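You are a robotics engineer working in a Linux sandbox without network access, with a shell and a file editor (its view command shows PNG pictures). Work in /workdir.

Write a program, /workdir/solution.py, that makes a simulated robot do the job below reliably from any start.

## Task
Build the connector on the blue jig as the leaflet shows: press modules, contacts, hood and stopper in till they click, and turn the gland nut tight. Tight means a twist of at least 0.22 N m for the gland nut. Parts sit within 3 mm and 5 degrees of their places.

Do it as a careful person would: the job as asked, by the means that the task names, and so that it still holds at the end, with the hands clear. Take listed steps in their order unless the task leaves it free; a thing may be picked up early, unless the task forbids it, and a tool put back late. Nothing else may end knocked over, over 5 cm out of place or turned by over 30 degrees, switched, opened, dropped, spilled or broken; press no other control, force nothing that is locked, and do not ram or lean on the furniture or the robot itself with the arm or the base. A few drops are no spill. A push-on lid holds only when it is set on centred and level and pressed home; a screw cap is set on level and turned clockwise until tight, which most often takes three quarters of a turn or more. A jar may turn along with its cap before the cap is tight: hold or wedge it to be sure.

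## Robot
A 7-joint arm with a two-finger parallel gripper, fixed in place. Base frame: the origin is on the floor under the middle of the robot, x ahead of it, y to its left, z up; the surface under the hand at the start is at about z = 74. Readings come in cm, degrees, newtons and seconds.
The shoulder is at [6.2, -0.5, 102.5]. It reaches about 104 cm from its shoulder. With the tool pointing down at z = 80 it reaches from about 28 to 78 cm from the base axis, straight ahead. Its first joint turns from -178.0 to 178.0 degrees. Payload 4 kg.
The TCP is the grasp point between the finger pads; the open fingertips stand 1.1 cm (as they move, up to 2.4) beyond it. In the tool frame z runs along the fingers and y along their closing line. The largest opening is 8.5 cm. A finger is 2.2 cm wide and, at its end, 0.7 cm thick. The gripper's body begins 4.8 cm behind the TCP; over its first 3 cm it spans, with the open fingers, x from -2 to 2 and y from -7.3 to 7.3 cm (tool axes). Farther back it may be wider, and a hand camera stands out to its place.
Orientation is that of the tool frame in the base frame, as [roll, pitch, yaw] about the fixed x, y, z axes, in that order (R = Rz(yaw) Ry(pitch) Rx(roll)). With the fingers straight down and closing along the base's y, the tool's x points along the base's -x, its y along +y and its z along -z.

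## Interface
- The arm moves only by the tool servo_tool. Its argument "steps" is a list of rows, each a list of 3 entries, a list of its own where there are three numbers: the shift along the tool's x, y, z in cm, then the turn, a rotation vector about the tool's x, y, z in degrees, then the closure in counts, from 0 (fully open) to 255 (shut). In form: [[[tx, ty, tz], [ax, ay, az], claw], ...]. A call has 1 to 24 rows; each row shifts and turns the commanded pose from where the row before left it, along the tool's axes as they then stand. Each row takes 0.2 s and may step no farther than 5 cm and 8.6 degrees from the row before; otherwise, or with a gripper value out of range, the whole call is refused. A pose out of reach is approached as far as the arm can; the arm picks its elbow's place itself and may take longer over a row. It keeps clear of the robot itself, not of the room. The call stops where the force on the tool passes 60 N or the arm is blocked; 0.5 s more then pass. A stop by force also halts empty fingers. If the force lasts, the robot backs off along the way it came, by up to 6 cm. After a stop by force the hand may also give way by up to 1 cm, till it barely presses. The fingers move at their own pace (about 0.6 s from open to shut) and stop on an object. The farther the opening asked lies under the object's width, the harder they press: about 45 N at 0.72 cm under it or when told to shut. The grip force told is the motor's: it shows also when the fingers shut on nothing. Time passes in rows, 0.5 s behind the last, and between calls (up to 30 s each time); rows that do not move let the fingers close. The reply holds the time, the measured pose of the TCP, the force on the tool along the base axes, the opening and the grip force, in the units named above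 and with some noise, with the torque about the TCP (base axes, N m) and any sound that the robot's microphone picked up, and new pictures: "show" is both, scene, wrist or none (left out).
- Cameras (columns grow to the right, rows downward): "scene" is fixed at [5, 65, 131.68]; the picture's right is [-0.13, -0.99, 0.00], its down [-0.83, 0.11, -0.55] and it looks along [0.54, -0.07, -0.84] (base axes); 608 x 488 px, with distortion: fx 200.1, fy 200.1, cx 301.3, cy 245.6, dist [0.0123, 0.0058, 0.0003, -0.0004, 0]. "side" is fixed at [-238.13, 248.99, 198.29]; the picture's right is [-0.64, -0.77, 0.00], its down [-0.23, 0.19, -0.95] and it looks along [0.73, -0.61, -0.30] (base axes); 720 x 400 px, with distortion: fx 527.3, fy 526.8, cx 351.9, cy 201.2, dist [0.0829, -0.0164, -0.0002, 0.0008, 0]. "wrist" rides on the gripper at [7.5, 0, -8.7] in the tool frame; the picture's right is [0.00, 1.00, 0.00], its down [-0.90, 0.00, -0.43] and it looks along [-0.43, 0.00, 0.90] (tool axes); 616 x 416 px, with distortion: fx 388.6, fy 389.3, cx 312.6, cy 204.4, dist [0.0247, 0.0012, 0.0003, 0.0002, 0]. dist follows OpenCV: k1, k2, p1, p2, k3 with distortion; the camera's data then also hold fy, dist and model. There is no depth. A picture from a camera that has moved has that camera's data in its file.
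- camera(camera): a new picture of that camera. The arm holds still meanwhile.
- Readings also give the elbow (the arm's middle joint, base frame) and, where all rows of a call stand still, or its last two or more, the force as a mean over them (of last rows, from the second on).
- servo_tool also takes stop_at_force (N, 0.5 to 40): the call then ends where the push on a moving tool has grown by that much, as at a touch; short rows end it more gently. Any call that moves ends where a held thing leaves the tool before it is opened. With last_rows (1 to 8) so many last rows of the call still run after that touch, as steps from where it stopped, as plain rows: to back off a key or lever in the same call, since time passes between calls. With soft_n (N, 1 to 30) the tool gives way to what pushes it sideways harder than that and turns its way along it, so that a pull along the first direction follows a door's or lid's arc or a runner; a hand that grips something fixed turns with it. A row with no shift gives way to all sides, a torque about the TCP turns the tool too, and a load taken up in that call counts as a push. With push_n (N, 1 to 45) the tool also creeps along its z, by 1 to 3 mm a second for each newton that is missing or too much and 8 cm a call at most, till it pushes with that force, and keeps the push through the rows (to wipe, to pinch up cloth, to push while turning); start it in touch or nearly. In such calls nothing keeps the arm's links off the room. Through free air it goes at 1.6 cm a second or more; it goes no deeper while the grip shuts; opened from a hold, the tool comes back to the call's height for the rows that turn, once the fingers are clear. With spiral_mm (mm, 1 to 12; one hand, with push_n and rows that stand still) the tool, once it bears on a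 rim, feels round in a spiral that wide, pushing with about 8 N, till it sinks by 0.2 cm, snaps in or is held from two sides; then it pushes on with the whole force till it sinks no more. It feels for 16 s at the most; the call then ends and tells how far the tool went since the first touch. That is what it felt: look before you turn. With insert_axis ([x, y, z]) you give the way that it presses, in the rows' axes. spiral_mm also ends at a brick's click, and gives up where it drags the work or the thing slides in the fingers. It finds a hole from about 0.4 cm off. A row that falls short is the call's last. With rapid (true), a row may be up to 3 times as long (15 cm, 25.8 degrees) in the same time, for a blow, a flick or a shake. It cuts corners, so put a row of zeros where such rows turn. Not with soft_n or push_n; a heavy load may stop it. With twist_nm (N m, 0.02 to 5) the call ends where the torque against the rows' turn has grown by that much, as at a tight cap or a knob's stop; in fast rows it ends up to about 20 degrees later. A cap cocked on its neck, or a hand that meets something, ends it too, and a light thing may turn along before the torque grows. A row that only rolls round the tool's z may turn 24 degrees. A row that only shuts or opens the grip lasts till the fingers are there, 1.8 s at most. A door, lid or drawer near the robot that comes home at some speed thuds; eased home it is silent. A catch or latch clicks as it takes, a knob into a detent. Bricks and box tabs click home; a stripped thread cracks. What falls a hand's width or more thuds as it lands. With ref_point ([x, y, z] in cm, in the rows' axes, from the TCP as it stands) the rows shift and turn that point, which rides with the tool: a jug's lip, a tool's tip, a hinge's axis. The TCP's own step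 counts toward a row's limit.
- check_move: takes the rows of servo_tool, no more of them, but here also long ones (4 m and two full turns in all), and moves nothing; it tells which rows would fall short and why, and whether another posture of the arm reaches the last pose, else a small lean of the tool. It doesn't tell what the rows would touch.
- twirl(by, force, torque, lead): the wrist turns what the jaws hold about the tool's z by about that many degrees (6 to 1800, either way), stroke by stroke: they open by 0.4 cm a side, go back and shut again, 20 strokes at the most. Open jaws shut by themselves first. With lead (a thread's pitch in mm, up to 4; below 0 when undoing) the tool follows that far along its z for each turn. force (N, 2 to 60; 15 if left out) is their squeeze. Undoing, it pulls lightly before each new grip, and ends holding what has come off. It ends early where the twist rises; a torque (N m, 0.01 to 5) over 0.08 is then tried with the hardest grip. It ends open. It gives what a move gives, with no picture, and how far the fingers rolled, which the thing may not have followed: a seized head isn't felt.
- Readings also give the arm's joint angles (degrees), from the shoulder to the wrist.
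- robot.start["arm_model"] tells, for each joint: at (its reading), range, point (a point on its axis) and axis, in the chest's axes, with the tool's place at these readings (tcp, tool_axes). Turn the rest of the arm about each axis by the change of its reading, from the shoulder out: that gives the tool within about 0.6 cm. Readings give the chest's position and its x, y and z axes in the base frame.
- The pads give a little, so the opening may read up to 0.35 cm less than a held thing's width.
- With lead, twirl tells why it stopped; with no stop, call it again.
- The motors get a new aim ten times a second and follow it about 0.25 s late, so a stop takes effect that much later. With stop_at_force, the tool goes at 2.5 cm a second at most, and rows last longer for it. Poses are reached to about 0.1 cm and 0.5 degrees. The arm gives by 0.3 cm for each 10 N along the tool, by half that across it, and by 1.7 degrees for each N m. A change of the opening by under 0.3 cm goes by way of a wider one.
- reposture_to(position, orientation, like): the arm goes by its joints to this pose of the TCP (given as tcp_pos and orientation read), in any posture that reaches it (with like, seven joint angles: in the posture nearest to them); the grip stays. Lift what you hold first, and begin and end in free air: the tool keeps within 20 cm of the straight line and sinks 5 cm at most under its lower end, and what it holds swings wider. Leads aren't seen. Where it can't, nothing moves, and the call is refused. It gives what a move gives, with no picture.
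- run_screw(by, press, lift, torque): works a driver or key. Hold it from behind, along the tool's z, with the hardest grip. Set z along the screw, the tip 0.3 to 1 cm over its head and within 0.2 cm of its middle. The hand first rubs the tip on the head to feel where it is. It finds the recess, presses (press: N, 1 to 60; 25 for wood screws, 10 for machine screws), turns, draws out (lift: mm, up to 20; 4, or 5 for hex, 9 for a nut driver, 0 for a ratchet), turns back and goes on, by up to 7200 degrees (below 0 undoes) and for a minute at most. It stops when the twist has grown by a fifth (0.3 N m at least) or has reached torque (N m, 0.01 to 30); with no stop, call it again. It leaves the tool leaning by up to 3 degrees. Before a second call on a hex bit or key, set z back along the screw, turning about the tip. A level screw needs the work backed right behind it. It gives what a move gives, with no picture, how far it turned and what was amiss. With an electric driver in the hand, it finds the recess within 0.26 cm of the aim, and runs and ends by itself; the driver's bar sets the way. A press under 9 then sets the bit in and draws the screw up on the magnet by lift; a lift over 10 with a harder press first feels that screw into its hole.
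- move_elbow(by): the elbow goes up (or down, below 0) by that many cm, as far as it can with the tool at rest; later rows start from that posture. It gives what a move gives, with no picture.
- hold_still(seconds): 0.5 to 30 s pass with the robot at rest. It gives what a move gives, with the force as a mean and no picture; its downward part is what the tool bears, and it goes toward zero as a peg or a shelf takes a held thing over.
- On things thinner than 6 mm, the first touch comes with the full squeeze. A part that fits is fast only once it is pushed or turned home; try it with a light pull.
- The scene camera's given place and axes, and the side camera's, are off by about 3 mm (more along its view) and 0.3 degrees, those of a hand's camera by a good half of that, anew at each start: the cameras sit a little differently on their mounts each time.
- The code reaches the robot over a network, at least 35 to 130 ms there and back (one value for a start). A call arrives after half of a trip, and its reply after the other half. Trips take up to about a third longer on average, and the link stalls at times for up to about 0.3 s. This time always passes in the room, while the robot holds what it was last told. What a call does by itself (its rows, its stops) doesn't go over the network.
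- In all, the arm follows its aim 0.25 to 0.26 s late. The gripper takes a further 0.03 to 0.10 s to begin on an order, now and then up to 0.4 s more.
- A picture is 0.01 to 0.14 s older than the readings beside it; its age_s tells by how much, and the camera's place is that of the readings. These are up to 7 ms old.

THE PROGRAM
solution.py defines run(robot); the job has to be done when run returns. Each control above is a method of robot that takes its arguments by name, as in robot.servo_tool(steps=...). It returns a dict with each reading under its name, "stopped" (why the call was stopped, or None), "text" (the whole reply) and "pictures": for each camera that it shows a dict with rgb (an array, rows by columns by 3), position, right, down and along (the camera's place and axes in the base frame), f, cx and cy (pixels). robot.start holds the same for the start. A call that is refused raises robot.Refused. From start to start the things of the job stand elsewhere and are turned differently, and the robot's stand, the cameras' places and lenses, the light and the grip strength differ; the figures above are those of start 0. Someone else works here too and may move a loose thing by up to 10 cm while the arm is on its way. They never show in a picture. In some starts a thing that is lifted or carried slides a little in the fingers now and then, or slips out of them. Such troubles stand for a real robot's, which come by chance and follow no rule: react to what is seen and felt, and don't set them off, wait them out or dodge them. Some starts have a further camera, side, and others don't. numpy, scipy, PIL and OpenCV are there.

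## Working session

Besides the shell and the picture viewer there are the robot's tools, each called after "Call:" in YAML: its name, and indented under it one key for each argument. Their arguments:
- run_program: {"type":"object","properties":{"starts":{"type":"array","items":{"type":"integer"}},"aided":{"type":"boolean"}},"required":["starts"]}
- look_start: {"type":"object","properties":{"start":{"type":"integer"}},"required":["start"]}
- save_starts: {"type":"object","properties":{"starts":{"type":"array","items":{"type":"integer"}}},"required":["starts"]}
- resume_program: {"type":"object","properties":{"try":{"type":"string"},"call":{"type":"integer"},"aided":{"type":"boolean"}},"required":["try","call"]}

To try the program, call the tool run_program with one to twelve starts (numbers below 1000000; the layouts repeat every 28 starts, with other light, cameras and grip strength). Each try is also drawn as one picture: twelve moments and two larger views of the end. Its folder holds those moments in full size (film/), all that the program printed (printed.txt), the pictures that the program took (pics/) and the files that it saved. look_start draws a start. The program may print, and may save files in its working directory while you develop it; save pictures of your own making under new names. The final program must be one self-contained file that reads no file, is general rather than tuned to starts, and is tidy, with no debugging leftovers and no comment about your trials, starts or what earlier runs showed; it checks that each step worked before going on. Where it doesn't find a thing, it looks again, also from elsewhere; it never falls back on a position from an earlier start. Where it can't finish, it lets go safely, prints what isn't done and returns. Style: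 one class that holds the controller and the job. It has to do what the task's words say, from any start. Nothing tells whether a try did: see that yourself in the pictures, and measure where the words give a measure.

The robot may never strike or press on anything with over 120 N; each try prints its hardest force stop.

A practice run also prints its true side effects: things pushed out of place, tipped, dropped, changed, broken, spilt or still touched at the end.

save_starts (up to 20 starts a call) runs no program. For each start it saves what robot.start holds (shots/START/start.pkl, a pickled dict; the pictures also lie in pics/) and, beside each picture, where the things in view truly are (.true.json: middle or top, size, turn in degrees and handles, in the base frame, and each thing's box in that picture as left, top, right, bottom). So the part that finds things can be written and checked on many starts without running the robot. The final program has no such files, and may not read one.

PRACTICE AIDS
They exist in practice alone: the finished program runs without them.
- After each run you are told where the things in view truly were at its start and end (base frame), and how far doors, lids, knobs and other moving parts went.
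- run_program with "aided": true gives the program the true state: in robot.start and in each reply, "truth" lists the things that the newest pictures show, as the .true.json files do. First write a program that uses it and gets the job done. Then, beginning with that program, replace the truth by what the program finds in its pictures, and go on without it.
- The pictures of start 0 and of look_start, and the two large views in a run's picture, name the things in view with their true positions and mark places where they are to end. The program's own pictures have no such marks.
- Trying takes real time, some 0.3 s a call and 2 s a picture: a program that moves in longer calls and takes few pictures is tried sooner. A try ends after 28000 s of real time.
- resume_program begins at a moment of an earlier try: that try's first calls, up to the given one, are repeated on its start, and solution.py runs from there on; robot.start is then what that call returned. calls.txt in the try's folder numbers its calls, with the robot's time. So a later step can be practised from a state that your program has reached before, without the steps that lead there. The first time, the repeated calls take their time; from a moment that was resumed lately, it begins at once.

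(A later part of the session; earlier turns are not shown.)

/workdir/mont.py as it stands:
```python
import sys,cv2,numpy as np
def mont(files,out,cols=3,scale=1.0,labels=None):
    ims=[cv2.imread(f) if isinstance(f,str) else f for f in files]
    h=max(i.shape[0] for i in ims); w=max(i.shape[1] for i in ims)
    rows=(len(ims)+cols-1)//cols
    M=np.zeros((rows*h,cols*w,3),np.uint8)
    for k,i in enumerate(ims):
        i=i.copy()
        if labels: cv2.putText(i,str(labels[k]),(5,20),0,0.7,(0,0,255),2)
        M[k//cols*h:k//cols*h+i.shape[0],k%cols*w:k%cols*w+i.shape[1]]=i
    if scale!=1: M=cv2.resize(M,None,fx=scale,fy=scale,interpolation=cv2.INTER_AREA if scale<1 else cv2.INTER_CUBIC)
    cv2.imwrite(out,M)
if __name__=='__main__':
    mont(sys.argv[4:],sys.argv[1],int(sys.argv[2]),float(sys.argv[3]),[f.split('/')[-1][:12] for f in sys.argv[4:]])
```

```bash
cd /workdir; python3 -c "
from mont import *
mont([f'shots/{i}/pics/000_wrist.png' for i in range(14,30)],'tmp/b.png',4,0.7,list(range(14,30)))
"
python3 - <<'E'
import json,pickle,glob
for i in range(14,30):
    d=pickle.load(open(f'/workdir/shots/{i}/start.pkl','rb'))
    print(i,d['tcp_pos'],d['joint angles'],d['pictures']['scene']['position'])
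    T={}
    for f in glob.glob(f'/workdir/shots/{i}/pics/*.true.json'):
        for t in json.load(open(f))['things']:
            T[(t['name'],tuple(t['centre']))]=t
    print('   ',[(k[0].split()[-1],k[1],t['yaw'],t['tilt']) for k,t in T.items() if 'contact' not in k[0] and 'module' not in k[0]])
S={}
for f in glob.glob(f'/workdir/shots/*/pics/*.true.json'):
    for t in json.load(open(f))['things']:
        S.setdefault(t['name'],set()).add((tuple(t['size']),t['tilt'],tuple(t['foot_top_z']),tuple(sorted(set(t)-{'box','name','centre','size','yaw','tilt','foot_top_z'}))))
for k,v in S.items(): print(k,v)
E
```

```text
14 [45.99, 1.35, 107.42] [-46.8, 40.2, -93.1, 85.7, 40.3, 95.3, 137.2] [-191.47  307.23  214.16]
    [('jig', (39.0, 7.7, 75.4), -119.0, 0), ('housing', (44.4, -35.3, 78.1), -97.0, 0), ('gasket', (35.9, -34.2, 76.5), -97.0, 0), ('hood', (61.8, -36.1, 78.7), 41.0, 6), ('nut', (42.7, 34.4, 78.0), -89.0, 0), ('leaflet', (61.1, 0.0, 87.3), -88.0, 0)]
15 [43.46, 15.03, 108.23] [-20.9, 23.3, -63.7, 83.8, 20.8, 85.7, 137.6] [-348.48  118.19  213.59]
    [('jig', (28.5, 34.4, 75.4), -60.0, 0), ('housing', (61.0, 18.6, 78.1), -36.0, 0), ('gasket', (55.9, 11.7, 76.5), -36.0, 0), ('hood', (74.5, 30.7, 78.5), -64.0, 8), ('nut', (11.0, 64.1, 78.0), -45.0, 0), ('rest', (61.0, 18.6, 75.1), -36.0, 0), ('leaflet', (43.8, 50.8, 87.3), -45.0, 0)]
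16 [34.08, 30.85, 108.26] [45.4, 14.6, -2.9, 82.7, 0.7, 82.7, 131.7] [ 40.    50.   147.68]
    [('jig', (40.2, 20.1, 75.4), -69.0, 0), ('housing', (63.7, 6.1, 78.1), -35.0, 0), ('gasket', (58.7, -0.9, 76.5), -35.0, 0), ('grommet', (12.1, 66.3, 78.0), -41.0, 0), ('hood', (79.1, 13.5, 78.6), -83.0, 15), ('nut', (18.1, 61.3, 78.0), -41.0, 0)]
17 [35.86, 40.11, 98.19] [49.4, 29.0, -6.1, 80.0, 3.1, 71.1, 124.2] [  5.    50.   131.68]
    [('jig', (26.4, 26.9, 75.4), 113.0, 0), ('housing', (65.4, 10.3, 78.1), -42.0, 0), ('gasket', (59.6, 3.8, 76.5), -42.0, 0), ('grommet', (6.8, 58.5, 78.0), -43.0, 0)]
18 [7.91, 45.3, 99.01] [85.2, 22.5, -3.1, 88.8, 1.3, 68.7, 91.4] [ 22.    65.   147.69]
    [('jig', (35.3, 31.2, 75.4), -60.0, 0), ('housing', (56.8, 11.4, 76.6), -146.0, 10), ('gasket', (65.0, 0.3, 76.5), -47.0, 0), ('grommet', (21.5, 66.6, 78.0), -48.0, 0)]
19 [40.63, 17.02, 107.81] [-8.3, 14.9, -44.7, 87.9, 10.5, 81.6, 143.0] [  5.    50.   147.69]
    [('jig', (39.3, 7.3, 75.4), 161.0, 0), ('housing', (49.4, -29.1, 78.1), -81.0, 0), ('gasket', (40.9, -30.4, 76.5), -81.0, 0), ('grommet', (47.7, 45.8, 78.0), -92.0, 0)]
20 [42.17, 18.33, 107.65] [2.4, 15.8, -32.6, 85.0, 8.5, 81.7, 144.7] [ 40.    50.   147.69]
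    [('jig', (22.5, 28.8, 75.4), 134.0, 0), ('housing', (53.3, 11.9, 78.1), -48.0, 0), ('gasket', (46.9, 6.1, 76.5), -48.0, 0), ('grommet', (3.4, 71.6, 78.0), -43.0, 0)]
21 [41.42, 19.99, 100.14] [4.0, 19.3, -34.1, 95.3, 11.5, 68.9, 139.2] [-200.5   303.56  224.6 ]
    [('jig', (42.6, 8.6, 75.4), 179.0, 0), ('housing', (54.9, -30.2, 78.1), -97.0, 0), ('gasket', (46.4, -29.2, 76.5), -97.0, 0), ('grommet', (53.3, 47.8, 78.0), -84.0, 0)]
22 [45.97, -0.28, 104.11] [128.4, -50.5, 75.2, 93.7, 49.1, 99.0, 129.3] [ 66.   309.63 213.09]
    [('jig', (45.7, 13.9, 75.4), 85.0, 0), ('housing', (44.4, -24.9, 78.1), -82.0, 0), ('gasket', (35.9, -26.1, 76.5), -82.0, 0), ('hood', (42.4, -6.1, 78.0), 16.0, 0), ('nut', (47.5, 48.3, 78.0), -180.0, 0), ('leaflet', (61.9, 10.0, 87.3), -90.0, 0), ('rest', (44.4, -24.9, 75.1), -82.0, 0)]
23 [19.21, 43.7, 99.14] [69.8, 22.9, -4.6, 88.0, 1.9, 69.1, 105.2] [-331.49  135.13  219.03]
    [('jig', (40.4, 22.1, 75.4), -148.0, 0), ('housing', (63.9, 7.4, 78.1), -37.0, 0), ('gasket', (58.8, 0.5, 76.5), -37.0, 0), ('hood', (78.4, 15.4, 78.0), 144.0, 0), ('nut', (23.3, 65.3, 78.0), -54.0, 0)]
24 [45.67, 5.14, 104.38] [-36.3, 24.6, -63.9, 90.2, 22.4, 79.2, 150.2] [  5.   -50.   147.69]
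    [('jig', (37.5, -6.8, 75.4), 57.0, 0), ('housing', (45.5, -37.5, 78.1), -90.0, 0), ('gasket', (36.9, -37.5, 76.5), -90.0, 0), ('grommet', (49.7, 36.1, 78.0), -91.0, 0)]
25 [42.86, 13.37, 99.28] [-16.0, 21.1, -48.6, 98.7, 17.0, 67.8, 142.8] [-358.15   60.17  222.3 ]
    [('jig', (31.5, 38.5, 75.4), -45.0, 0), ('housing', (60.8, 18.5, 78.1), -53.0, 0), ('gasket', (53.9, 13.3, 76.5), -53.0, 0), ('hood', (67.7, 23.6, 80.2), -53.0, 0), ('nut', (13.7, 68.8, 78.0), -48.0, 0), ('rest', (60.8, 18.5, 75.1), -53.0, 0), ('leaflet', (43.9, 51.1, 87.3), -45.0, 0)]
26 [-1.41, 45.98, 98.83] [93.9, 24.4, -7.6, 86.5, 3.3, 69.3, 78.0] [-380.97   37.96  231.38]
    [('jig', (34.2, 36.2, 75.4), -163.0, 0), ('housing', (64.6, 10.6, 78.1), -48.0, 0), ('gasket', (58.3, 4.8, 76.5), -48.0, 0), ('grommet', (14.1, 65.1, 78.0), -52.0, 0)]
27 [45.54, 6.35, 104.38] [-34.7, 24.8, -64.3, 90.2, 22.6, 79.3, 148.2] [-329.81  131.48  205.01]
    [('jig', (40.5, 37.3, 75.4), 141.0, 0), ('housing', (74.2, 12.7, 78.1), -44.0, 0), ('gasket', (68.2, 6.6, 76.5), -44.0, 0), ('hood', (85.8, 24.0, 78.0), 134.0, 0), ('nut', (27.3, 61.1, 78.0), -41.0, 0), ('rest', (74.2, 12.7, 75.1), -44.0, 0)]
28 [4.47, 37.36, 108.75] [91.4, 8.6, -1.0, 89.4, 0.1, 82.0, 87.6] [ 40.    65.   147.68]
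    [('jig', (26.9, 32.9, 75.4), 102.0, 0), ('housing', (67.9, 18.7, 78.1), -35.0, 0), ('gasket', (62.9, 11.7, 76.5), -35.0, 0), ('grommet', (6.6, 64.7, 78.0), -43.0, 0)]
29 [44.79, 10.46, 108.85] [-27.0, 21.9, -61.6, 83.3, 19.2, 86.0, 145.9] [ 22.    50.   132.09]
    [('jig', (25.8, 29.8, 75.4), -22.0, 0), ('housing', (60.7, 1.2, 78.1), -43.0, 0), ('gasket', (54.9, -5.1, 76.5), -43.0, 0), ('grommet', (9.1, 59.0, 78.0), -45.0, 0), ('hood', (66.6, 7.5, 80.2), -43.0, 0), ('nut', (14.6, 53.5, 78.0), -45.0, 0), ('stopper', (7.5, 66.0, 75.3), 72.0, 0), ('leaflet', (46.2, 39.0, 87.3), -44.0, 0), ('rest', (60.7, 1.2, 75.1), -43.0, 0)]
connector jig {((20.0, 9.0, 2.8), 0, (74.0, 76.8), ())}
connector housing {((18.6, 5.4, 3.8), 10, (73.9, 79.2), ()), ((18.6, 5.4, 3.8), 0, (74.0, 77.8), ()), ((18.6, 5.4, 3.8), 8, (73.9, 79.2), ()), ((18.6, 5.4, 3.8), 0, (76.2, 80.0), ())}
housing gasket {((14.0, 5.6, 0.7), 0, (76.2, 76.9), ())}
rubber grommet {((1.7, 1.7, 2.7), 0, (76.7, 79.4), ())}
orange module {((2.8, 3.6, 4.6), 0, (76.7, 81.3), ())}
power contact {((1.0, 1.0, 4.4), 0, (74.5, 78.9), ())}
white module {((2.8, 3.6, 4.6), 0, (76.7, 81.3), ())}
blue module {((2.8, 3.6, 4.6), 0, (76.7, 81.3), ())}
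green module {((2.8, 3.6, 4.6), 0, (76.7, 81.3), ())}
connector hood {((13.8, 5.3, 8.0), 15, (74.0, 83.1), ()), ((13.8, 5.3, 8.0), 0, (74.0, 82.0), ()), ((13.8, 5.3, 8.0), 8, (73.8, 83.2), ()), ((13.8, 5.3, 8.0), 0, (76.2, 84.2), ()), ((13.8, 5.3, 8.0), 6, (74.0, 83.3), ()), ((13.8, 5.3, 8.0), 6, (74.0, 83.4), ())}
gland nut {((3.5, 3.5, 2.6), 0, (76.7, 79.3), ())}
gland stopper {((1.8, 1.8, 2.6), 0, (74.0, 76.6), ())}
connector leaflet {((42.0, 19.3, 26.5), 0, (74.0, 100.5), ())}
connector parts block {((21.0, 21.0, 3.3), 0, (74.0, 77.3), ())}
connector shell rest {((21.0, 23.6, 2.2), 0, (74.0, 76.2), ())}
```

View /workdir/tmp/b.png

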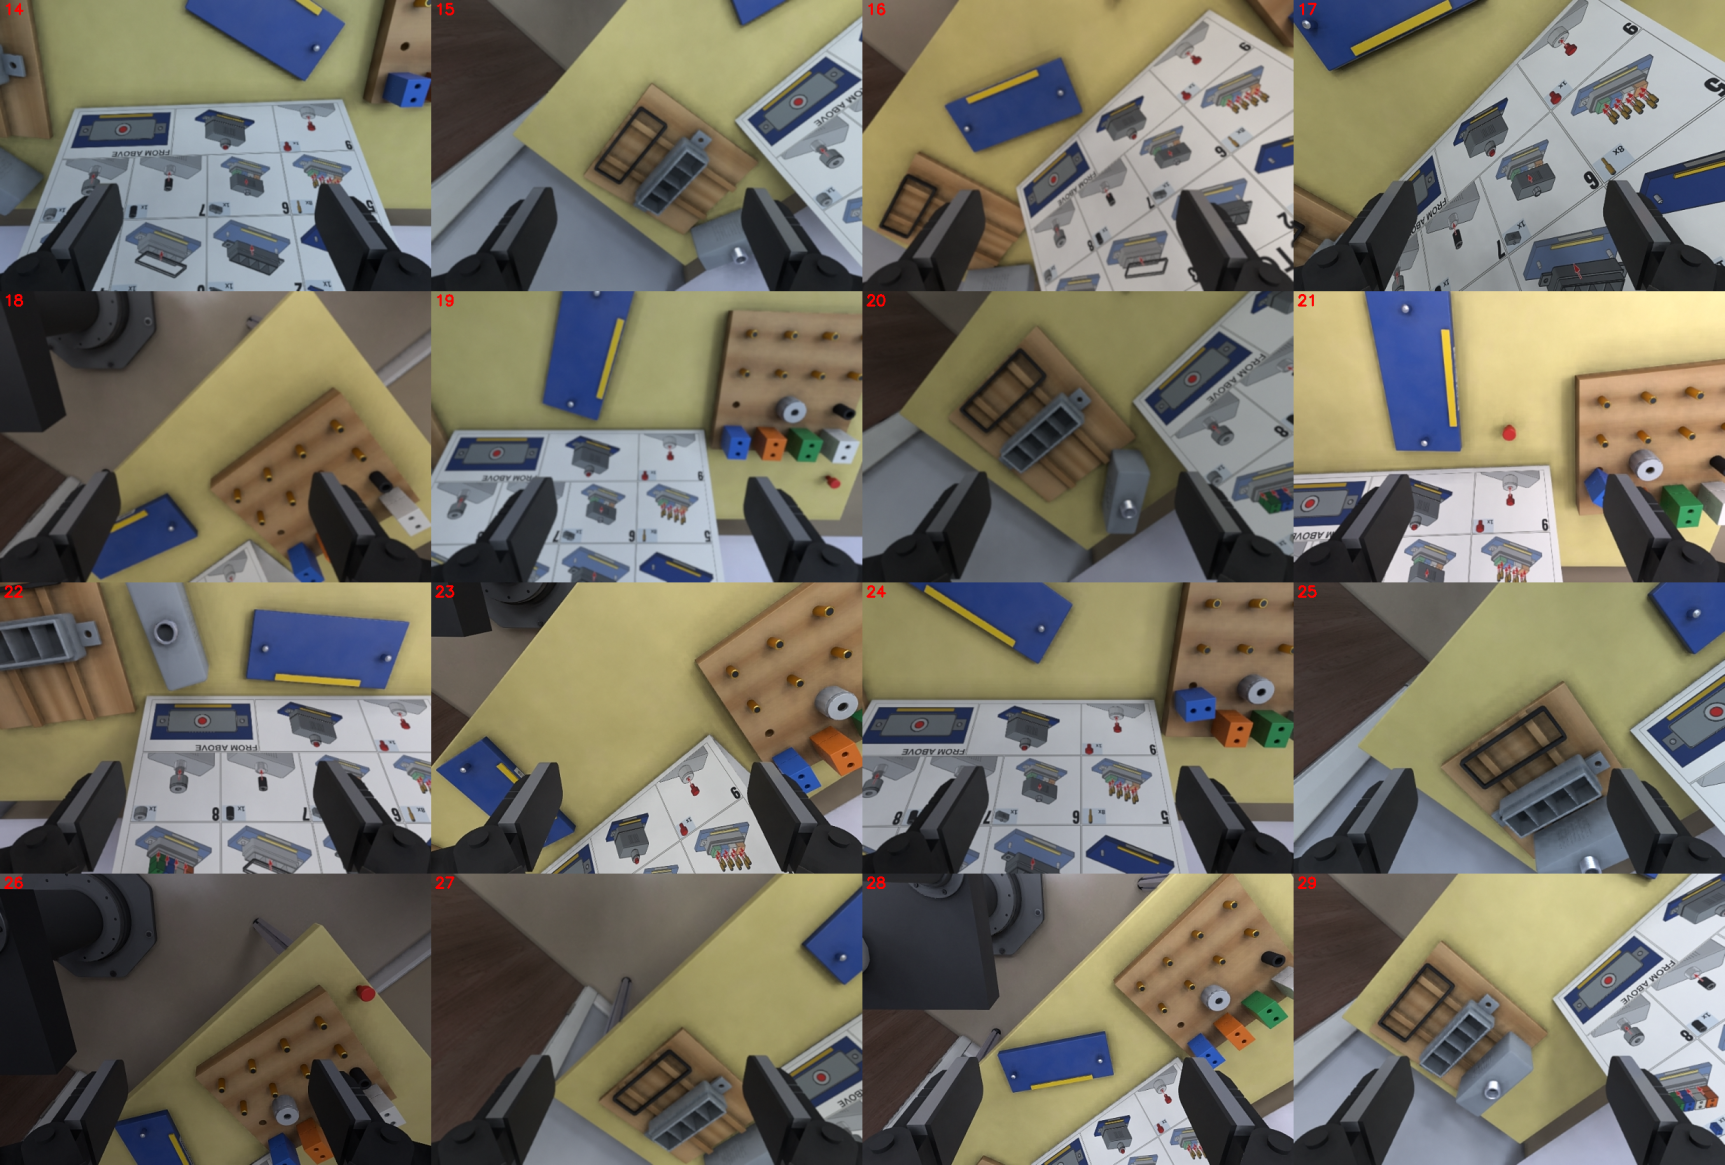

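```bash
cd /workdir; cat > base.py <<'E'
import numpy as np, cv2, pickle, time, os, sys
from scipy.spatial.transform import Rotation as Rot
def Rz(a): return Rot.from_euler('z',a,degrees=True).as_matrix()
def Rx(a): return Rot.from_euler('x',a,degrees=True).as_matrix()
def Ry(a): return Rot.from_euler('y',a,degrees=True).as_matrix()
DOWN=np.diag([-1.,1,-1])
def pose(r): return np.array(r['tcp_pos'],float), Rot.from_euler('xyz',r['orientation'],degrees=True).as_matrix()
class Arm:
    def __init__(s,robot):
        s.robot=robot; s.r=robot.start; s.p,s.R=pose(s.r); s.claw=0; s.log=[]
    def rows(s,p,R,step=4.0,turn=8.0,n=None):
        rv=Rot.from_matrix(s.R.T@R).as_rotvec(degrees=True)
        n=n or max(1,int(np.ceil(max(np.linalg.norm(p-s.p)/step,np.linalg.norm(rv)/turn))))
        out=[];Rc=s.R.copy()
        for i in range(n):
            out.append([list(map(float,Rc.T@(p-s.p)/n)),list(map(float,rv/n)),int(s.claw)])
            Rc=Rc@Rot.from_rotvec(rv/n,degrees=True).as_matrix()
        return out
    def go(s,p,R=None,step=4.0,turn=8.0,show='none',n=None,**k):
        p=np.array(p,float); R=s.R if R is None else R
        rows=s.rows(p,R,step,turn,n)
        for i in range(0,len(rows),24):
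            s.r=s.robot.servo_tool(steps=rows[i:i+24],show=show if i+24>=len(rows) else 'none',**k)
            if s.r['stopped']: print('STOP',s.r['stopped']); break
        s.p,s.R=pose(s.r)
        e=Rot.from_matrix(R.T@s.R).as_rotvec(degrees=True)
        print('go',np.round(p,2),'err',np.round(s.p-p,2),np.round(e,2),'F',s.r['force'],'J',s.r['joint angles'])
        return s.r
    def snap(s,tag=''):
        r=s.robot.camera(camera='wrist')
        s.log.append(dict(tag=tag,pic=r['pictures']['wrist'],r={k:v for k,v in r.items() if k!='pictures'},last={k:v for k,v in s.r.items() if k!='pictures'}))
        return r
    def save(s): pickle.dump(s.log,open('log.pkl','wb'))
    def lookat(s,pt,dist,yaw,elev):
        "camera looks at pt from dist, heading yaw, pitched elev under the horizon"
        R=Rz(yaw)@Ry(-(90-elev-25.46))@DOWN
        al=R@np.array([-0.43,0,0.903])
        p=np.array(pt)-dist*al-R@np.array([7.5,0,-8.7])
        return p,R
E
cat > e1.py <<'E'
def run(robot):
    print(os.getcwd(),os.listdir('.'),os.path.exists('/workdir/base.py'), os.cpu_count())
    a=Arm(robot)
    print(robot.start['truth'])
    L=np.array([54.4,40.2,87.3]); yaw=45
    a.go([a.p[0],a.p[1],108])
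    a.go(*a.lookat(L,42,yaw,45)); r=a.snap('leaf'); print({k:v for k,v in r.items() if k not in('pictures','truth')})
    u=Rz(yaw)@np.array([0,1.,0]); f=Rz(yaw)@np.array([1.,0,0])
    for dz in (5,-6):
        for du in (-11,11):
            a.go(*a.lookat(L+u*du+np.array([0,0,dz])+f*dz*0.6,24,yaw,45)); a.snap('leaf')
    a.go([33,25,105],Rz(45)@DOWN)
    a.save()
E
cat base.py e1.py > solution.py
```

```text
(no output)
```

Call:
run_program:
  starts: [2]
  aided: true

```text
start 2: the program ran to its end; ended at 14 s after 12 calls; force stops 0; side effects: none; picture: runs/004_start2/film.png
truly, at the start (base frame, cm): connector jig middle [30.6, 32.9, 75.4], turned 18.0 degrees; connector housing middle [72.2, 8.5, 78.1], turned -36.0 degrees; housing gasket middle [67.2, 1.6, 76.5], turned -36.0 degrees; orange module middle [29.0, 65.6, 79.0], turned -89.0 degrees; white module middle [25.0, 69.8, 79.0], turned -49.0 degrees; blue module middle [35.3, 58.1, 79.0], turned -49.0 degrees; green module middle [28.4, 55.5, 79.0], turned -135.0 degrees; connector hood middle [77.3, 15.5, 80.2], turned -36.0 degrees; gland nut middle [26.2, 60.5, 78.0], turned -49.0 degrees; connector shell rest middle [72.2, 8.5, 75.1], turned -36.0 degrees; connector leaflet middle [54.4, 40.2, 87.3], turned -45.0 degrees
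truly, at the end (base frame, cm): connector jig middle [30.6, 32.9, 75.4], turned 18.0 degrees; connector housing middle [72.2, 8.5, 78.1], turned -36.0 degrees; orange module middle [29.0, 65.6, 79.0], turned -89.0 degrees; white module middle [25.0, 69.8, 79.0], turned -49.0 degrees; power contact middle [16.7, 55.6, 76.7], turned -49.0 degrees; power contact middle [20.6, 59.0, 76.7], turned -49.0 degrees; blue module middle [35.3, 58.1, 79.0], turned -49.0 degrees; power contact middle [20.1, 51.7, 76.7], turned -49.0 degrees; power contact middle [24.0, 55.1, 76.7], turned -49.0 degrees; green module middle [28.4, 55.5, 79.0], turned -135.0 degrees; power contact middle [23.5, 47.8, 76.7], turned -49.0 degrees; power contact middle [27.5, 51.2, 76.7], turned -49.0 degrees; connector hood middle [77.3, 15.5, 80.2], turned -36.0 degrees; gland nut middle [26.2, 60.5, 78.0], turned -49.0 degrees; gland stopper middle [11.2, 41.4, 75.3], turned -132.0 degrees; connector leaflet middle [54.4, 40.2, 87.3], turned -45.0 degrees
'pics'] True 2
[{'name': 'connector jig', 'centre': [30.6, 32.9, 75.4], 'size': [20.0, 9.0, 2.8], 'yaw': 18.0, 'tilt': 0, 'foot_top_z': [74.0, 76.8]}, {'name': 'connector housing', 'centre': [72.2, 8.5, 78.1], 'size': [18.6, 5.4, 3.8], 'yaw': -36.0, 'tilt': 0, 'foot_top_z': [76.2, 80.0]}, {'name': 'housing gasket', 'centre': [67.2, 1.6, 76.5], 'size': [14.0, 5.6, 0.7], 'yaw': -36.0, 'tilt': 0, 'foot_top_z': [76.2, 76.9]}, {'name': 'orange module', 'centre': [29.0, 65.6, 79.0], 'size': [2.8, 3.6, 4.6], 'yaw': -89.0, 'tilt': 0, 'foot_top_z': [76.7, 81.3]}, {'name': 'white module', 'centre': [25.0, 69.8, 79.0], 'size': [2.8, 3.6, 4.6], 'yaw': -49.0, 'tilt': 0, 'foot_top_z': [76.7, 81.3]}, {'name': 'blue module', 'centre': [35.3, 58.1, 79.0], 'size':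 [2.8, 3.6, 4.6], 'yaw': -49.0, 'tilt': 0, 'foot_top_z': [76.7, 81.3]}, {'name': 'green module', 'centre': [28.4, 55.5, 79.0], 'size': [2.8, 3.6, 4.6], 'yaw': -135.0, 'tilt': 0, 'foot_top_z': [76.7, 81.3]}, {'name': 'connector hood', 'centre': [77.3, 15.5, 80.2], 'size': [13.8, 5.3, 8.0], 'yaw': -36.0, 'tilt': 0, 'foot_top_z': [76.2, 84.2]}, {'name': 'gland nut', 'centre': [26.2, 60.5, 78.0], 'size': [3.5, 3.5, 2.6], 'yaw': -49.0, 'tilt': 0, 'foot_top_z': [76.7, 79.3]}, {'name': 'connector shell rest', 'centre': [72.2, 8.5, 75.1], 'size': [21.0, 23.6, 2.2], 'yaw': -36.0, 'tilt': 0, 'foot_top_z': [74.0, 76.2]}, {'name': 'connector leaflet', 'centre': [54.4, 40.2, 87.3], 'size': [42.0, 19.3, 26.5], 'yaw': -45.0, 'tilt': 0, 'foot_top_z': [74.0, 100.5]}]
go [ 48.15   7.67 108.  ] err [0.05 0.08 0.08] [-0.1 -0.1 -0. ] F [-0.6, -0.1, 0.1] J [-25.0, 24.1, -54.5, 79.9, 19.5, 85.6, 151.5]
go [ 40.45  26.25 111.31] err [-0.09 -0.05 -0.17] [-0.07  0.34 -0.19] F [0.5, -0.4, 0.2] J [-30.7, 19.9, -87.8, 93.3, 24.6, 67.5, 165.8]
{'stopped': None, 'text': 'taken', 'taken': ''}
go [ 59.35  29.6  103.58] err [-0.    0.08  0.2 ] [-0.27  0.04  0.09] F [-0.3, -0.7, -0.5] J [-5.9, 44.2, -67.8, 71.1, 43.5, 69.8, 169.1]
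go [ 43.8   45.15 103.58] err [0.32 0.11 0.08] [ 0.5  -0.26  0.  ] F [-0.5, 0.2, 0.0] J [18.5, 38.4, -61.9, 76.9, 45.5, 67.8, 143.6]
go [54.69 24.93 92.58] err [-0.32  0.03 -0.39] [-0.3  -0.16 -0.  ] F [-0.2, 0.5, 0.9] J [-15.2, 44.2, -65.0, 97.5, 50.3, 48.5, 159.6]
go [39.13 40.49 92.58] err [ 0.17 -0.2   0.04] [ 0.03 -0.06  0.09] F [-0.4, -0.4, -0.1] J [14.2, 36.7, -58.2, 102.4, 52.6, 47.5, 129.6]
go [ 33.  25. 105.] err [0.18 0.11 0.34] [-0.   0.  -0.3] F [0.5, -0.3, 0.6] J [-10.9, 25.8, -78.5, 93.8, 25.6, 81.6, 154.9]
```

```bash
cd /workdir; ls -R runs/004_start2 | head -60; head -3 runs/004_start2/printed.txt | cut -c1-200; cat runs/004_start2/calls.txt | cut -c1-200; python3 - <<'E'
import pickle,cv2
from mont import *
L=pickle.load(open('runs/004_start2/log.pkl','rb'))
mont([l['pic']['rgb'][::-1,::-1,::-1] for l in L],'tmp/a.png',3,1.0)
E
```

```text
runs/004_start2:
calls.txt
film
film.png
log.pkl
pics
printed.txt
solution.py

runs/004_start2/film:
00_0s.png
01_0s.png
02_5s.png
03_5s.png
04_5s.png
05_5s.png
06_11s.png
07_11s.png
08_11s.png
09_11s.png
10_14s.png
11_14s.png

runs/004_start2/pics:
000_scene.json
000_scene.png
000_side.json
000_side.png
000_wrist.json
000_wrist.png
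003_wrist.json
003_wrist.png
006_wrist.json
006_wrist.png
008_wrist.json
008_wrist.png
010_wrist.json
010_wrist.png
013_wrist.json
013_wrist.png
/workdir/runs/004_start2 ['.link', 'solution.py', 'printed.txt', 'pics'] True 2
[{'name': 'connector jig', 'centre': [30.6, 32.9, 75.4], 'size': [20.0, 9.0, 2.8], 'yaw': 18.0, 'tilt': 0, 'foot_top_z': [74.0, 76.8]}, {'name': 'connector housing', 'centre': [72.2, 8.5, 78.1], 'size
go [ 48.15   7.67 108.  ] err [0.05 0.08 0.08] [-0.1 -0.1 -0. ] F [-0.6, -0.1, 0.1] J [-25.0, 24.1, -54.5, 79.9, 19.5, 85.6, 151.5]
1 1.1 s servo_tool
2 3.1 s servo_tool
3 3.2 s camera
4 5.1 s servo_tool
5 5.2 s camera
6 7.1 s servo_tool
7 7.2 s camera
8 9.3 s servo_tool
9 9.4 s camera
10 11.2 s servo_tool
11 11.4 s camera
12 13.4 s servo_tool
```

View /workdir/tmp/a.png

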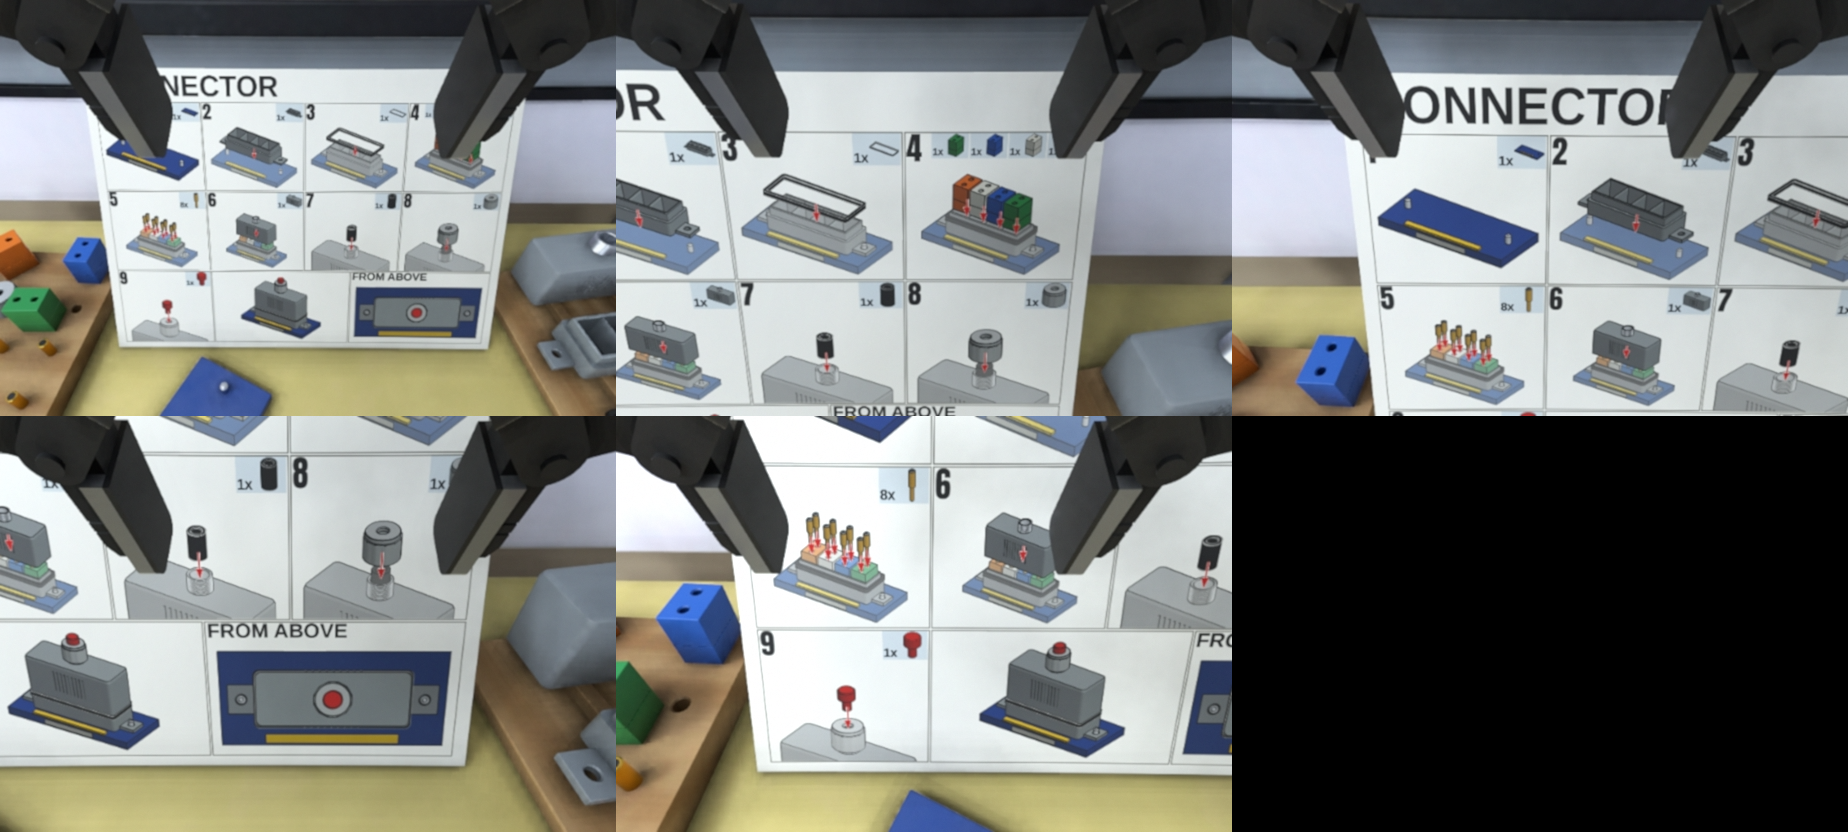

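```bash
cd /workdir; python3 - <<'E'
import pickle,cv2
from mont import *
L=pickle.load(open('runs/004_start2/log.pkl','rb'))
I=[l['pic']['rgb'][::-1,::-1,::-1] for l in L]
def c(i,x,y,w=170,h=130): return cv2.resize(I[i][y:y+h,x:x+w],None,fx=3.5,fy=3.5,interpolation=cv2.INTER_CUBIC)
mont([c(2,140,155),c(2,315,155),c(1,115,155),c(1,290,150),c(4,140,85),c(4,320,85),c(4,350,215),c(3,0,205),c(3,290,85)],'tmp/a.png',3,1.0)
E
```

```text
(no output)
```

View /workdir/tmp/a.png

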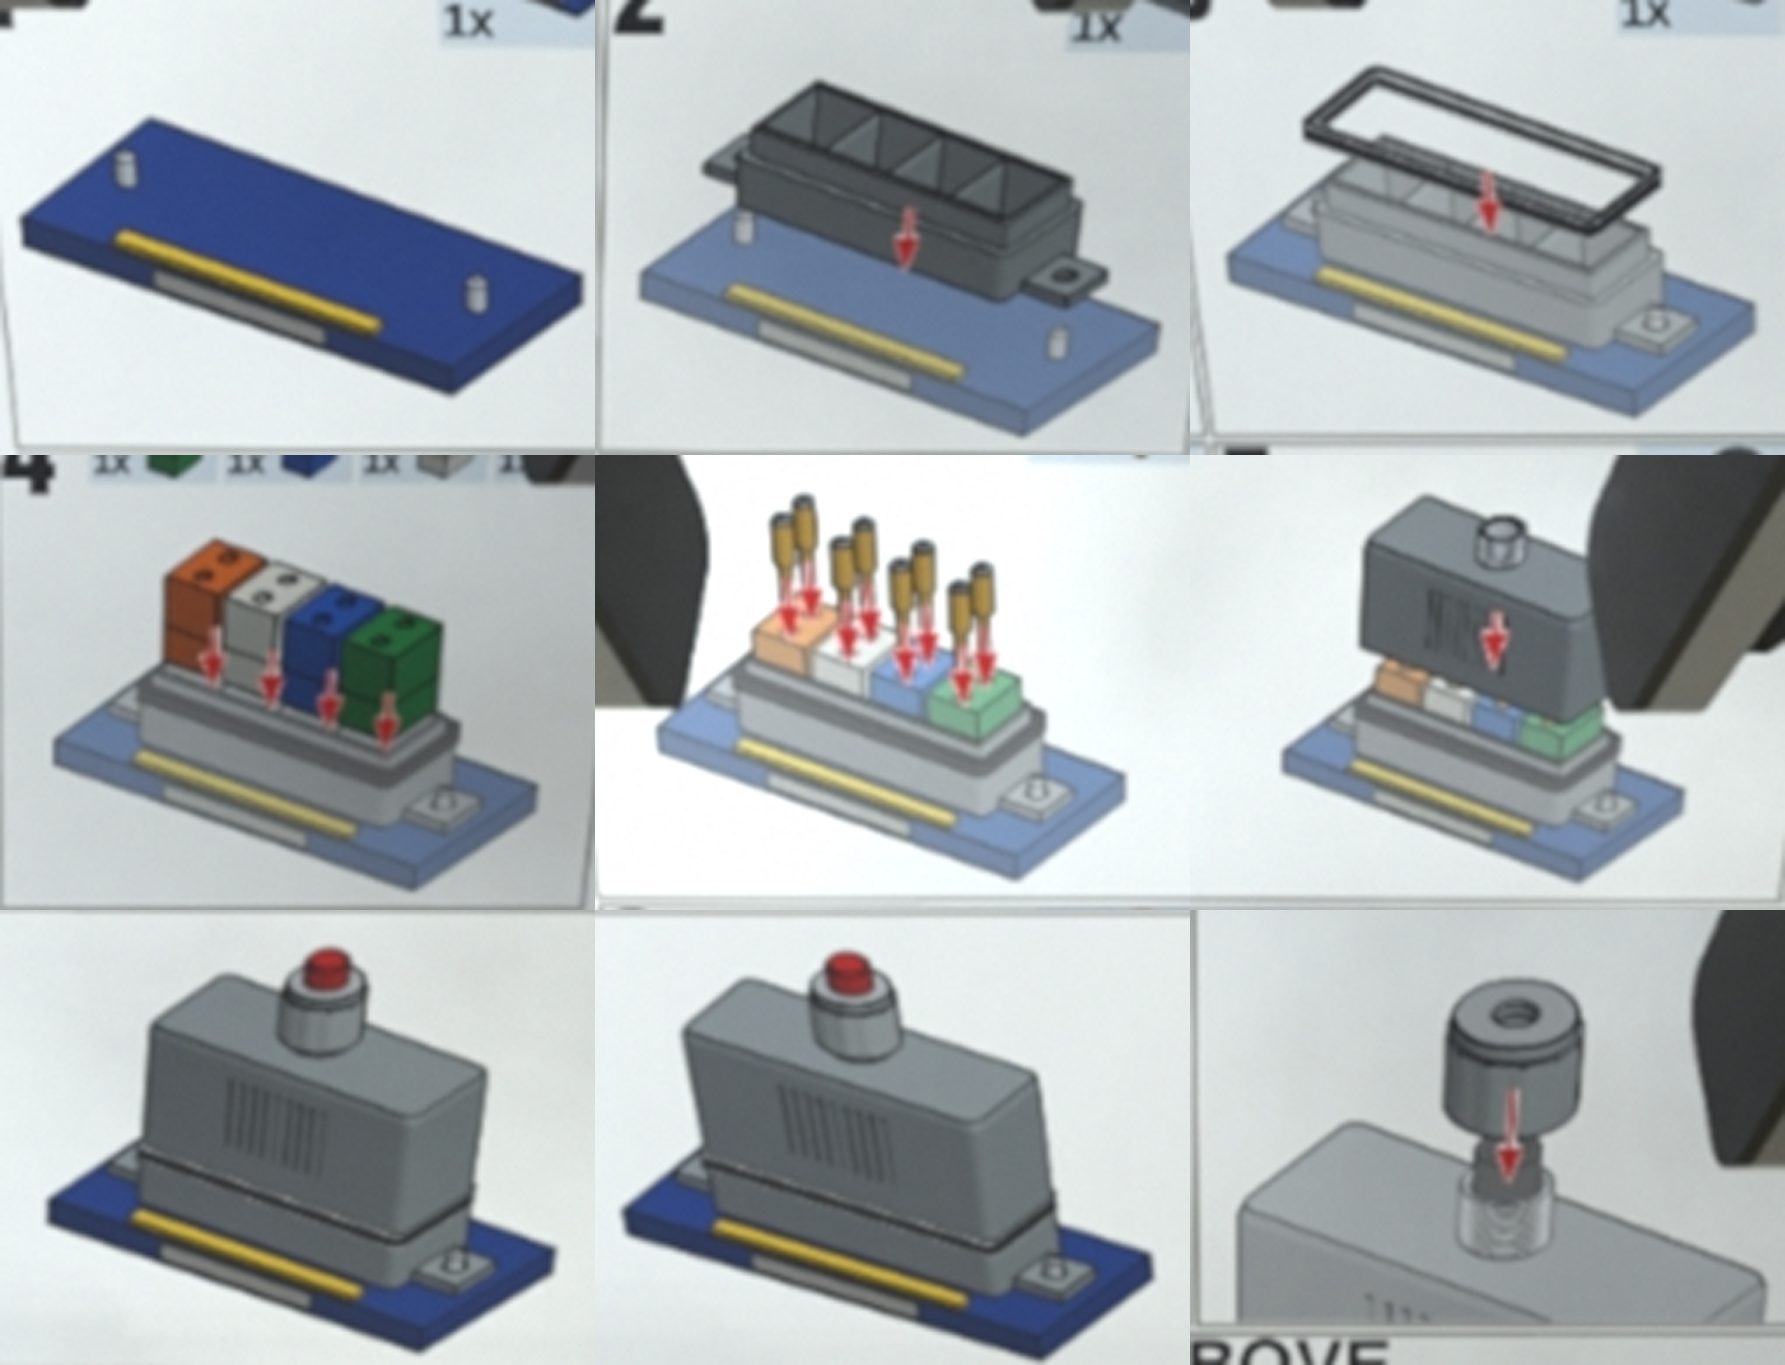

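```bash
cd /workdir; cat > e1.py <<'E'
def run(robot):
    a=Arm(robot)
    a.go([a.p[0],a.p[1],104])
    def look(tag,pt,d,yaw,el):
        a.go(*a.lookat(pt,d,yaw,el)); a.r=robot.hold_still(seconds=0.5); a.snap(tag)
    H=np.array([72.2,8.5,78.1]); G=np.array([67.2,1.6,76.5]); D=np.array([77.3,15.5,82])
    for yaw in (-36,9,54):
        look('gasket',G,22,yaw,65)
        look('housing',H+[0,0,1],24,yaw,65)
    look('hood',D,24,-20,65)
    look('hood',D,24,20,65)
    look('rest',H,30,0,45)
    a.go([45,10,100],DOWN)
    J=np.array([30.6,32.9,75.5])
    for yaw in (18,63,108): look('jig',J,24,yaw,65)
    a.go([20,40,100],Rz(60)@DOWN)
    P=np.array([24,59,78.])
    for yaw in (41,86,131): look('block',P,28,yaw,65)
    look('nut',[26.2,60.5,79],18,41,65)
    look('nut',[26.2,60.5,79],20,41,45)
    look('mod',[35.3,58.1,80],18,41,65)
    look('mod',[25,69.8,80],18,41,65)
    look('con',[20.1,51.7,78],17,41,65)
    look('stop',[11.2,41.4,76],16,60,65)
    a.go([11,41,95],Rz(60)@DOWN)
    a.save()
E
cat base.py e1.py > solution.py
```

```text
(no output)
```

Call:
run_program:
  starts: [2]

```text
start 2: the program ran to its end; ended at 74 s after 67 calls; force stops 0; side effects: none; picture: runs/005_start2/film.png
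truly, at the start (base frame, cm): connector jig middle [30.6, 32.9, 75.4], turned 18.0 degrees; connector housing middle [72.2, 8.5, 78.1], turned -36.0 degrees; housing gasket middle [67.2, 1.6, 76.5], turned -36.0 degrees; orange module middle [29.0, 65.6, 79.0], turned -89.0 degrees; white module middle [25.0, 69.8, 79.0], turned -49.0 degrees; blue module middle [35.3, 58.1, 79.0], turned -49.0 degrees; green module middle [28.4, 55.5, 79.0], turned -135.0 degrees; connector hood middle [77.3, 15.5, 80.2], turned -36.0 degrees; gland nut middle [26.2, 60.5, 78.0], turned -49.0 degrees; connector shell rest middle [72.2, 8.5, 75.1], turned -36.0 degrees; connector leaflet middle [54.4, 40.2, 87.3], turned -45.0 degrees
truly, at the end (base frame, cm): connector jig middle [30.6, 32.9, 75.4], turned 18.0 degrees; connector housing middle [72.2, 8.5, 78.1], turned -36.0 degrees; rubber grommet middle [21.1, 66.4, 78.0], turned -49.0 degrees; orange module middle [29.0, 65.6, 79.0], turned -89.0 degrees; power contact middle [13.3, 59.5, 76.7], turned -49.0 degrees; power contact middle [17.2, 63.0, 76.7], turned -49.0 degrees; white module middle [25.0, 69.8, 79.0], turned -49.0 degrees; power contact middle [16.7, 55.6, 76.7], turned -49.0 degrees; power contact middle [20.6, 59.0, 76.7], turned -49.0 degrees; blue module middle [35.3, 58.1, 79.0], turned -49.0 degrees; power contact middle [20.1, 51.7, 76.7], turned -49.0 degrees; power contact middle [24.0, 55.1, 76.7], turned -49.0 degrees; green module middle [28.4, 55.5, 79.0], turned -135.0 degrees; power contact middle [23.5, 47.8, 76.7], turned -49.0 degrees; power contact middle [27.5, 51.2, 76.7], turned -49.0 degrees; connector hood middle [77.3, 15.5, 80.2], turned -36.0 degrees
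3  92.09] err [-3.   -2.64 -2.58] [-0.15 -0.06 19.9 ] F [0.1, 0.5, 0.1] J [-18.3, 82.6, -110.6, 56.7, 95.2, 111.7, 175.3]
go [74.75 16.43 94.99] err [-0.68 -1.3  -0.55] [-0.17 -0.15 -5.2 ] F [0.5, -0.6, -0.1] J [12.0, 72.8, -90.6, 3.0, 89.3, 107.3, 150.0]
go [74.75 14.57 94.99] err [-0.59  0.27 -0.29] [ 0.14 -0.43 14.  ] F [0.6, 0.2, -0.6] J [13.0, 72.7, -102.4, 1.1, 102.3, 107.6, 171.9]
go [60.96  8.5  93.62] err [-0.13 -0.22 -0.08] [ 0.03 -0.26  0.09] F [0.1, -0.3, 0.0] J [-29.9, 70.0, -101.0, 95.3, 87.3, 91.1, 112.5]
go [ 45.  10. 100.] err [ 0.12 -0.02  0.12] [-0.2  0.  -0.1] F [0.4, 0.0, 0.1] J [-31.6, 57.2, -103.9, 95.2, 55.5, 98.5, 109.7]
go [28.02 32.06 88.49] err [-0.18  0.19  0.32] [ 0.3   0.24 -0.  ] F [0.2, -1.0, -0.6] J [9.0, 58.6, -88.8, 108.6, 59.5, 79.6, 83.7]
go [29.37 30.48 88.49] err [ 0.12 -0.1  -0.16] [-0.6  -0.26 -0.3 ] F [-0.9, 0.2, -0.1] J [5.5, 66.5, -96.9, 110.3, 65.2, 87.6, 126.5]
go [31.44 30.32 88.49] err [-0.02 -0.02  0.02] [0.1  0.14 0.3 ] F [-0.2, 0.1, 0.7] J [6.2, 72.6, -102.5, 108.3, 69.5, 96.4, 170.3]
go [ 20.  40. 100.] err [-0.11  0.01 -0.03] [ 0.6 -0.1  0.2] F [0.5, 0.2, -0.3] J [26.3, 52.7, -95.9, 91.8, 52.9, 94.0, 118.6]
go [20.67 56.11 94.62] err [-0.14  0.01 -0.06] [-0.3   0.34 -0.2 ] F [-0.2, 0.4, -0.7] J [48.0, 62.7, -80.5, 62.3, 60.7, 94.8, 111.9]
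go [23.69 54.6  94.62] err [0.21 0.05 0.08] [-0.3  -0.06 -0.  ] F [-0.2, 0.9, 0.9] J [43.9, 65.2, -86.6, 63.6, 65.8, 98.2, 157.5]
go [26.89 55.67 94.62] err [-1.86 -0.69 -0.03] [ 0.06 -0.21 24.2 ] F [0.5, -0.4, -0.3] J [47.2, 79.6, -115.4, 62.6, 92.4, 117.4, 175.3]
go [26.06 60.38 86.56] err [-0.   -0.05 -0.01] [ 0.3  -0.16  0.  ] F [0.5, 0.3, -0.3] J [49.6, 76.8, -89.6, 52.9, 79.1, 98.0, 117.8]
go [23.05 57.77 87.45] err [ 0.14 -0.07 -0.01] [-0.23 -0.16  0.19] F [0.7, -0.4, 0.0] J [43.7, 71.0, -87.1, 86.1, 90.5, 87.8, 91.2]
go [35.16 57.98 87.56] err [-0.15  0.16 -0.05] [ 0.3   0.44 -0.  ] F [0.6, 0.5, -0.1] J [44.3, 76.9, -90.6, 46.1, 80.3, 100.2, 129.8]
go [24.86 69.68 87.56] err [ 0.05 -0.34  0.01] [-0.3  -0.56 -0.  ] F [0.9, -0.5, 0.3] J [74.9, 78.3, -82.7, 1.1, 82.3, 101.3, 144.9]
go [20.28 51.86 84.65] err [-0.17  0.37  0.15] [0.3  0.34 0.1 ] F [-0.6, 0.9, -0.1] J [41.7, 75.1, -89.6, 79.8, 74.5, 92.6, 99.1]
go [11.53 41.98 81.74] err [ 0.27 -0.12  0.09] [-0.2  -0.26 -0.  ] F [-0.6, -0.6, 0.8] J [39.2, 75.7, -92.0, 107.4, 75.6, 87.5, 93.5]
go [11. 41. 95.] err [ 0.15 -0.04 -0.07] [ 0.2  0.3 -0. ] F [-0.5, -0.4, 0.0] J [38.8, 63.9, -102.4, 99.1, 61.8, 97.1, 97.4]
```

```bash
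cd /workdir; head -9 runs/005_start2/printed.txt | cut -c1-200; python3 - <<'E'
import pickle,cv2
from mont import *
L=pickle.load(open('runs/005_start2/log.pkl','rb'))
I=[l['pic']['rgb'][:,:,::-1] for l in L]
mont(I[:12],'tmp/a.png',3,1.0,list(range(12)))
mont(I[12:],'tmp/b.png',3,1.0,list(range(12,30)))
E
```

```text
go [ 48.15   7.67 104.  ] err [ 0.07 -0.01  0.04] [-0.1  0.   0. ] F [-0.9, 0.1, -0.1] J [-25.3, 25.5, -53.9, 85.9, 20.7, 79.0, 150.2]
go [65.69  2.7  87.68] err [-0.08  0.09 -0.25] [ 0.3   0.14 -0.2 ] F [0.7, -0.3, 0.6] J [-12.9, 52.5, -34.6, 64.6, 28.0, 71.5, 124.4]
go [70.   10.1  92.09] err [-0.15  0.08  0.07] [ 0.1   0.04 -0.  ] F [-0.1, 0.0, -0.8] J [-1.7, 57.0, -33.6, 44.0, 27.4, 85.0, 123.1]
go [65.35  1.31 87.68] err [0.3  0.01 0.26] [-0.3  -0.56 -0.  ] F [0.5, 0.0, 0.5] J [-17.8, 54.0, -43.1, 65.2, 35.0, 73.1, 166.5]
go [69.52  8.08 92.09] err [-0.29 -0.18 -0.12] [0.4  0.24 0.3 ] F [0.2, -0.1, -0.2] J [-6.3, 57.5, -41.6, 47.0, 34.5, 85.4, 165.7]
go [66.1   0.09 87.68] err [1.53 3.58 1.85] [-0.15 -0.06 20.3 ] F [0.1, 0.1, 0.3] J [-19.6, 78.5, -101.0, 56.5, 86.2, 105.9, 175.2]
go [70.6   6.3  92.09] err [-3.   -2.64 -2.58] [-0.15 -0.06 19.9 ] F [0.1, 0.5, 0.1] J [-18.3, 82.6, -110.6, 56.7, 95.2, 111.7, 175.3]
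go [74.75 16.43 94.99] err [-0.68 -1.3  -0.55] [-0.17 -0.15 -5.2 ] F [0.5, -0.6, -0.1] J [12.0, 72.8, -90.6, 3.0, 89.3, 107.3, 150.0]
go [74.75 14.57 94.99] err [-0.59  0.27 -0.29] [ 0.14 -0.43 14.  ] F [0.6, 0.2, -0.6] J [13.0, 72.7, -102.4, 1.1, 102.3, 107.6, 171.9]
```

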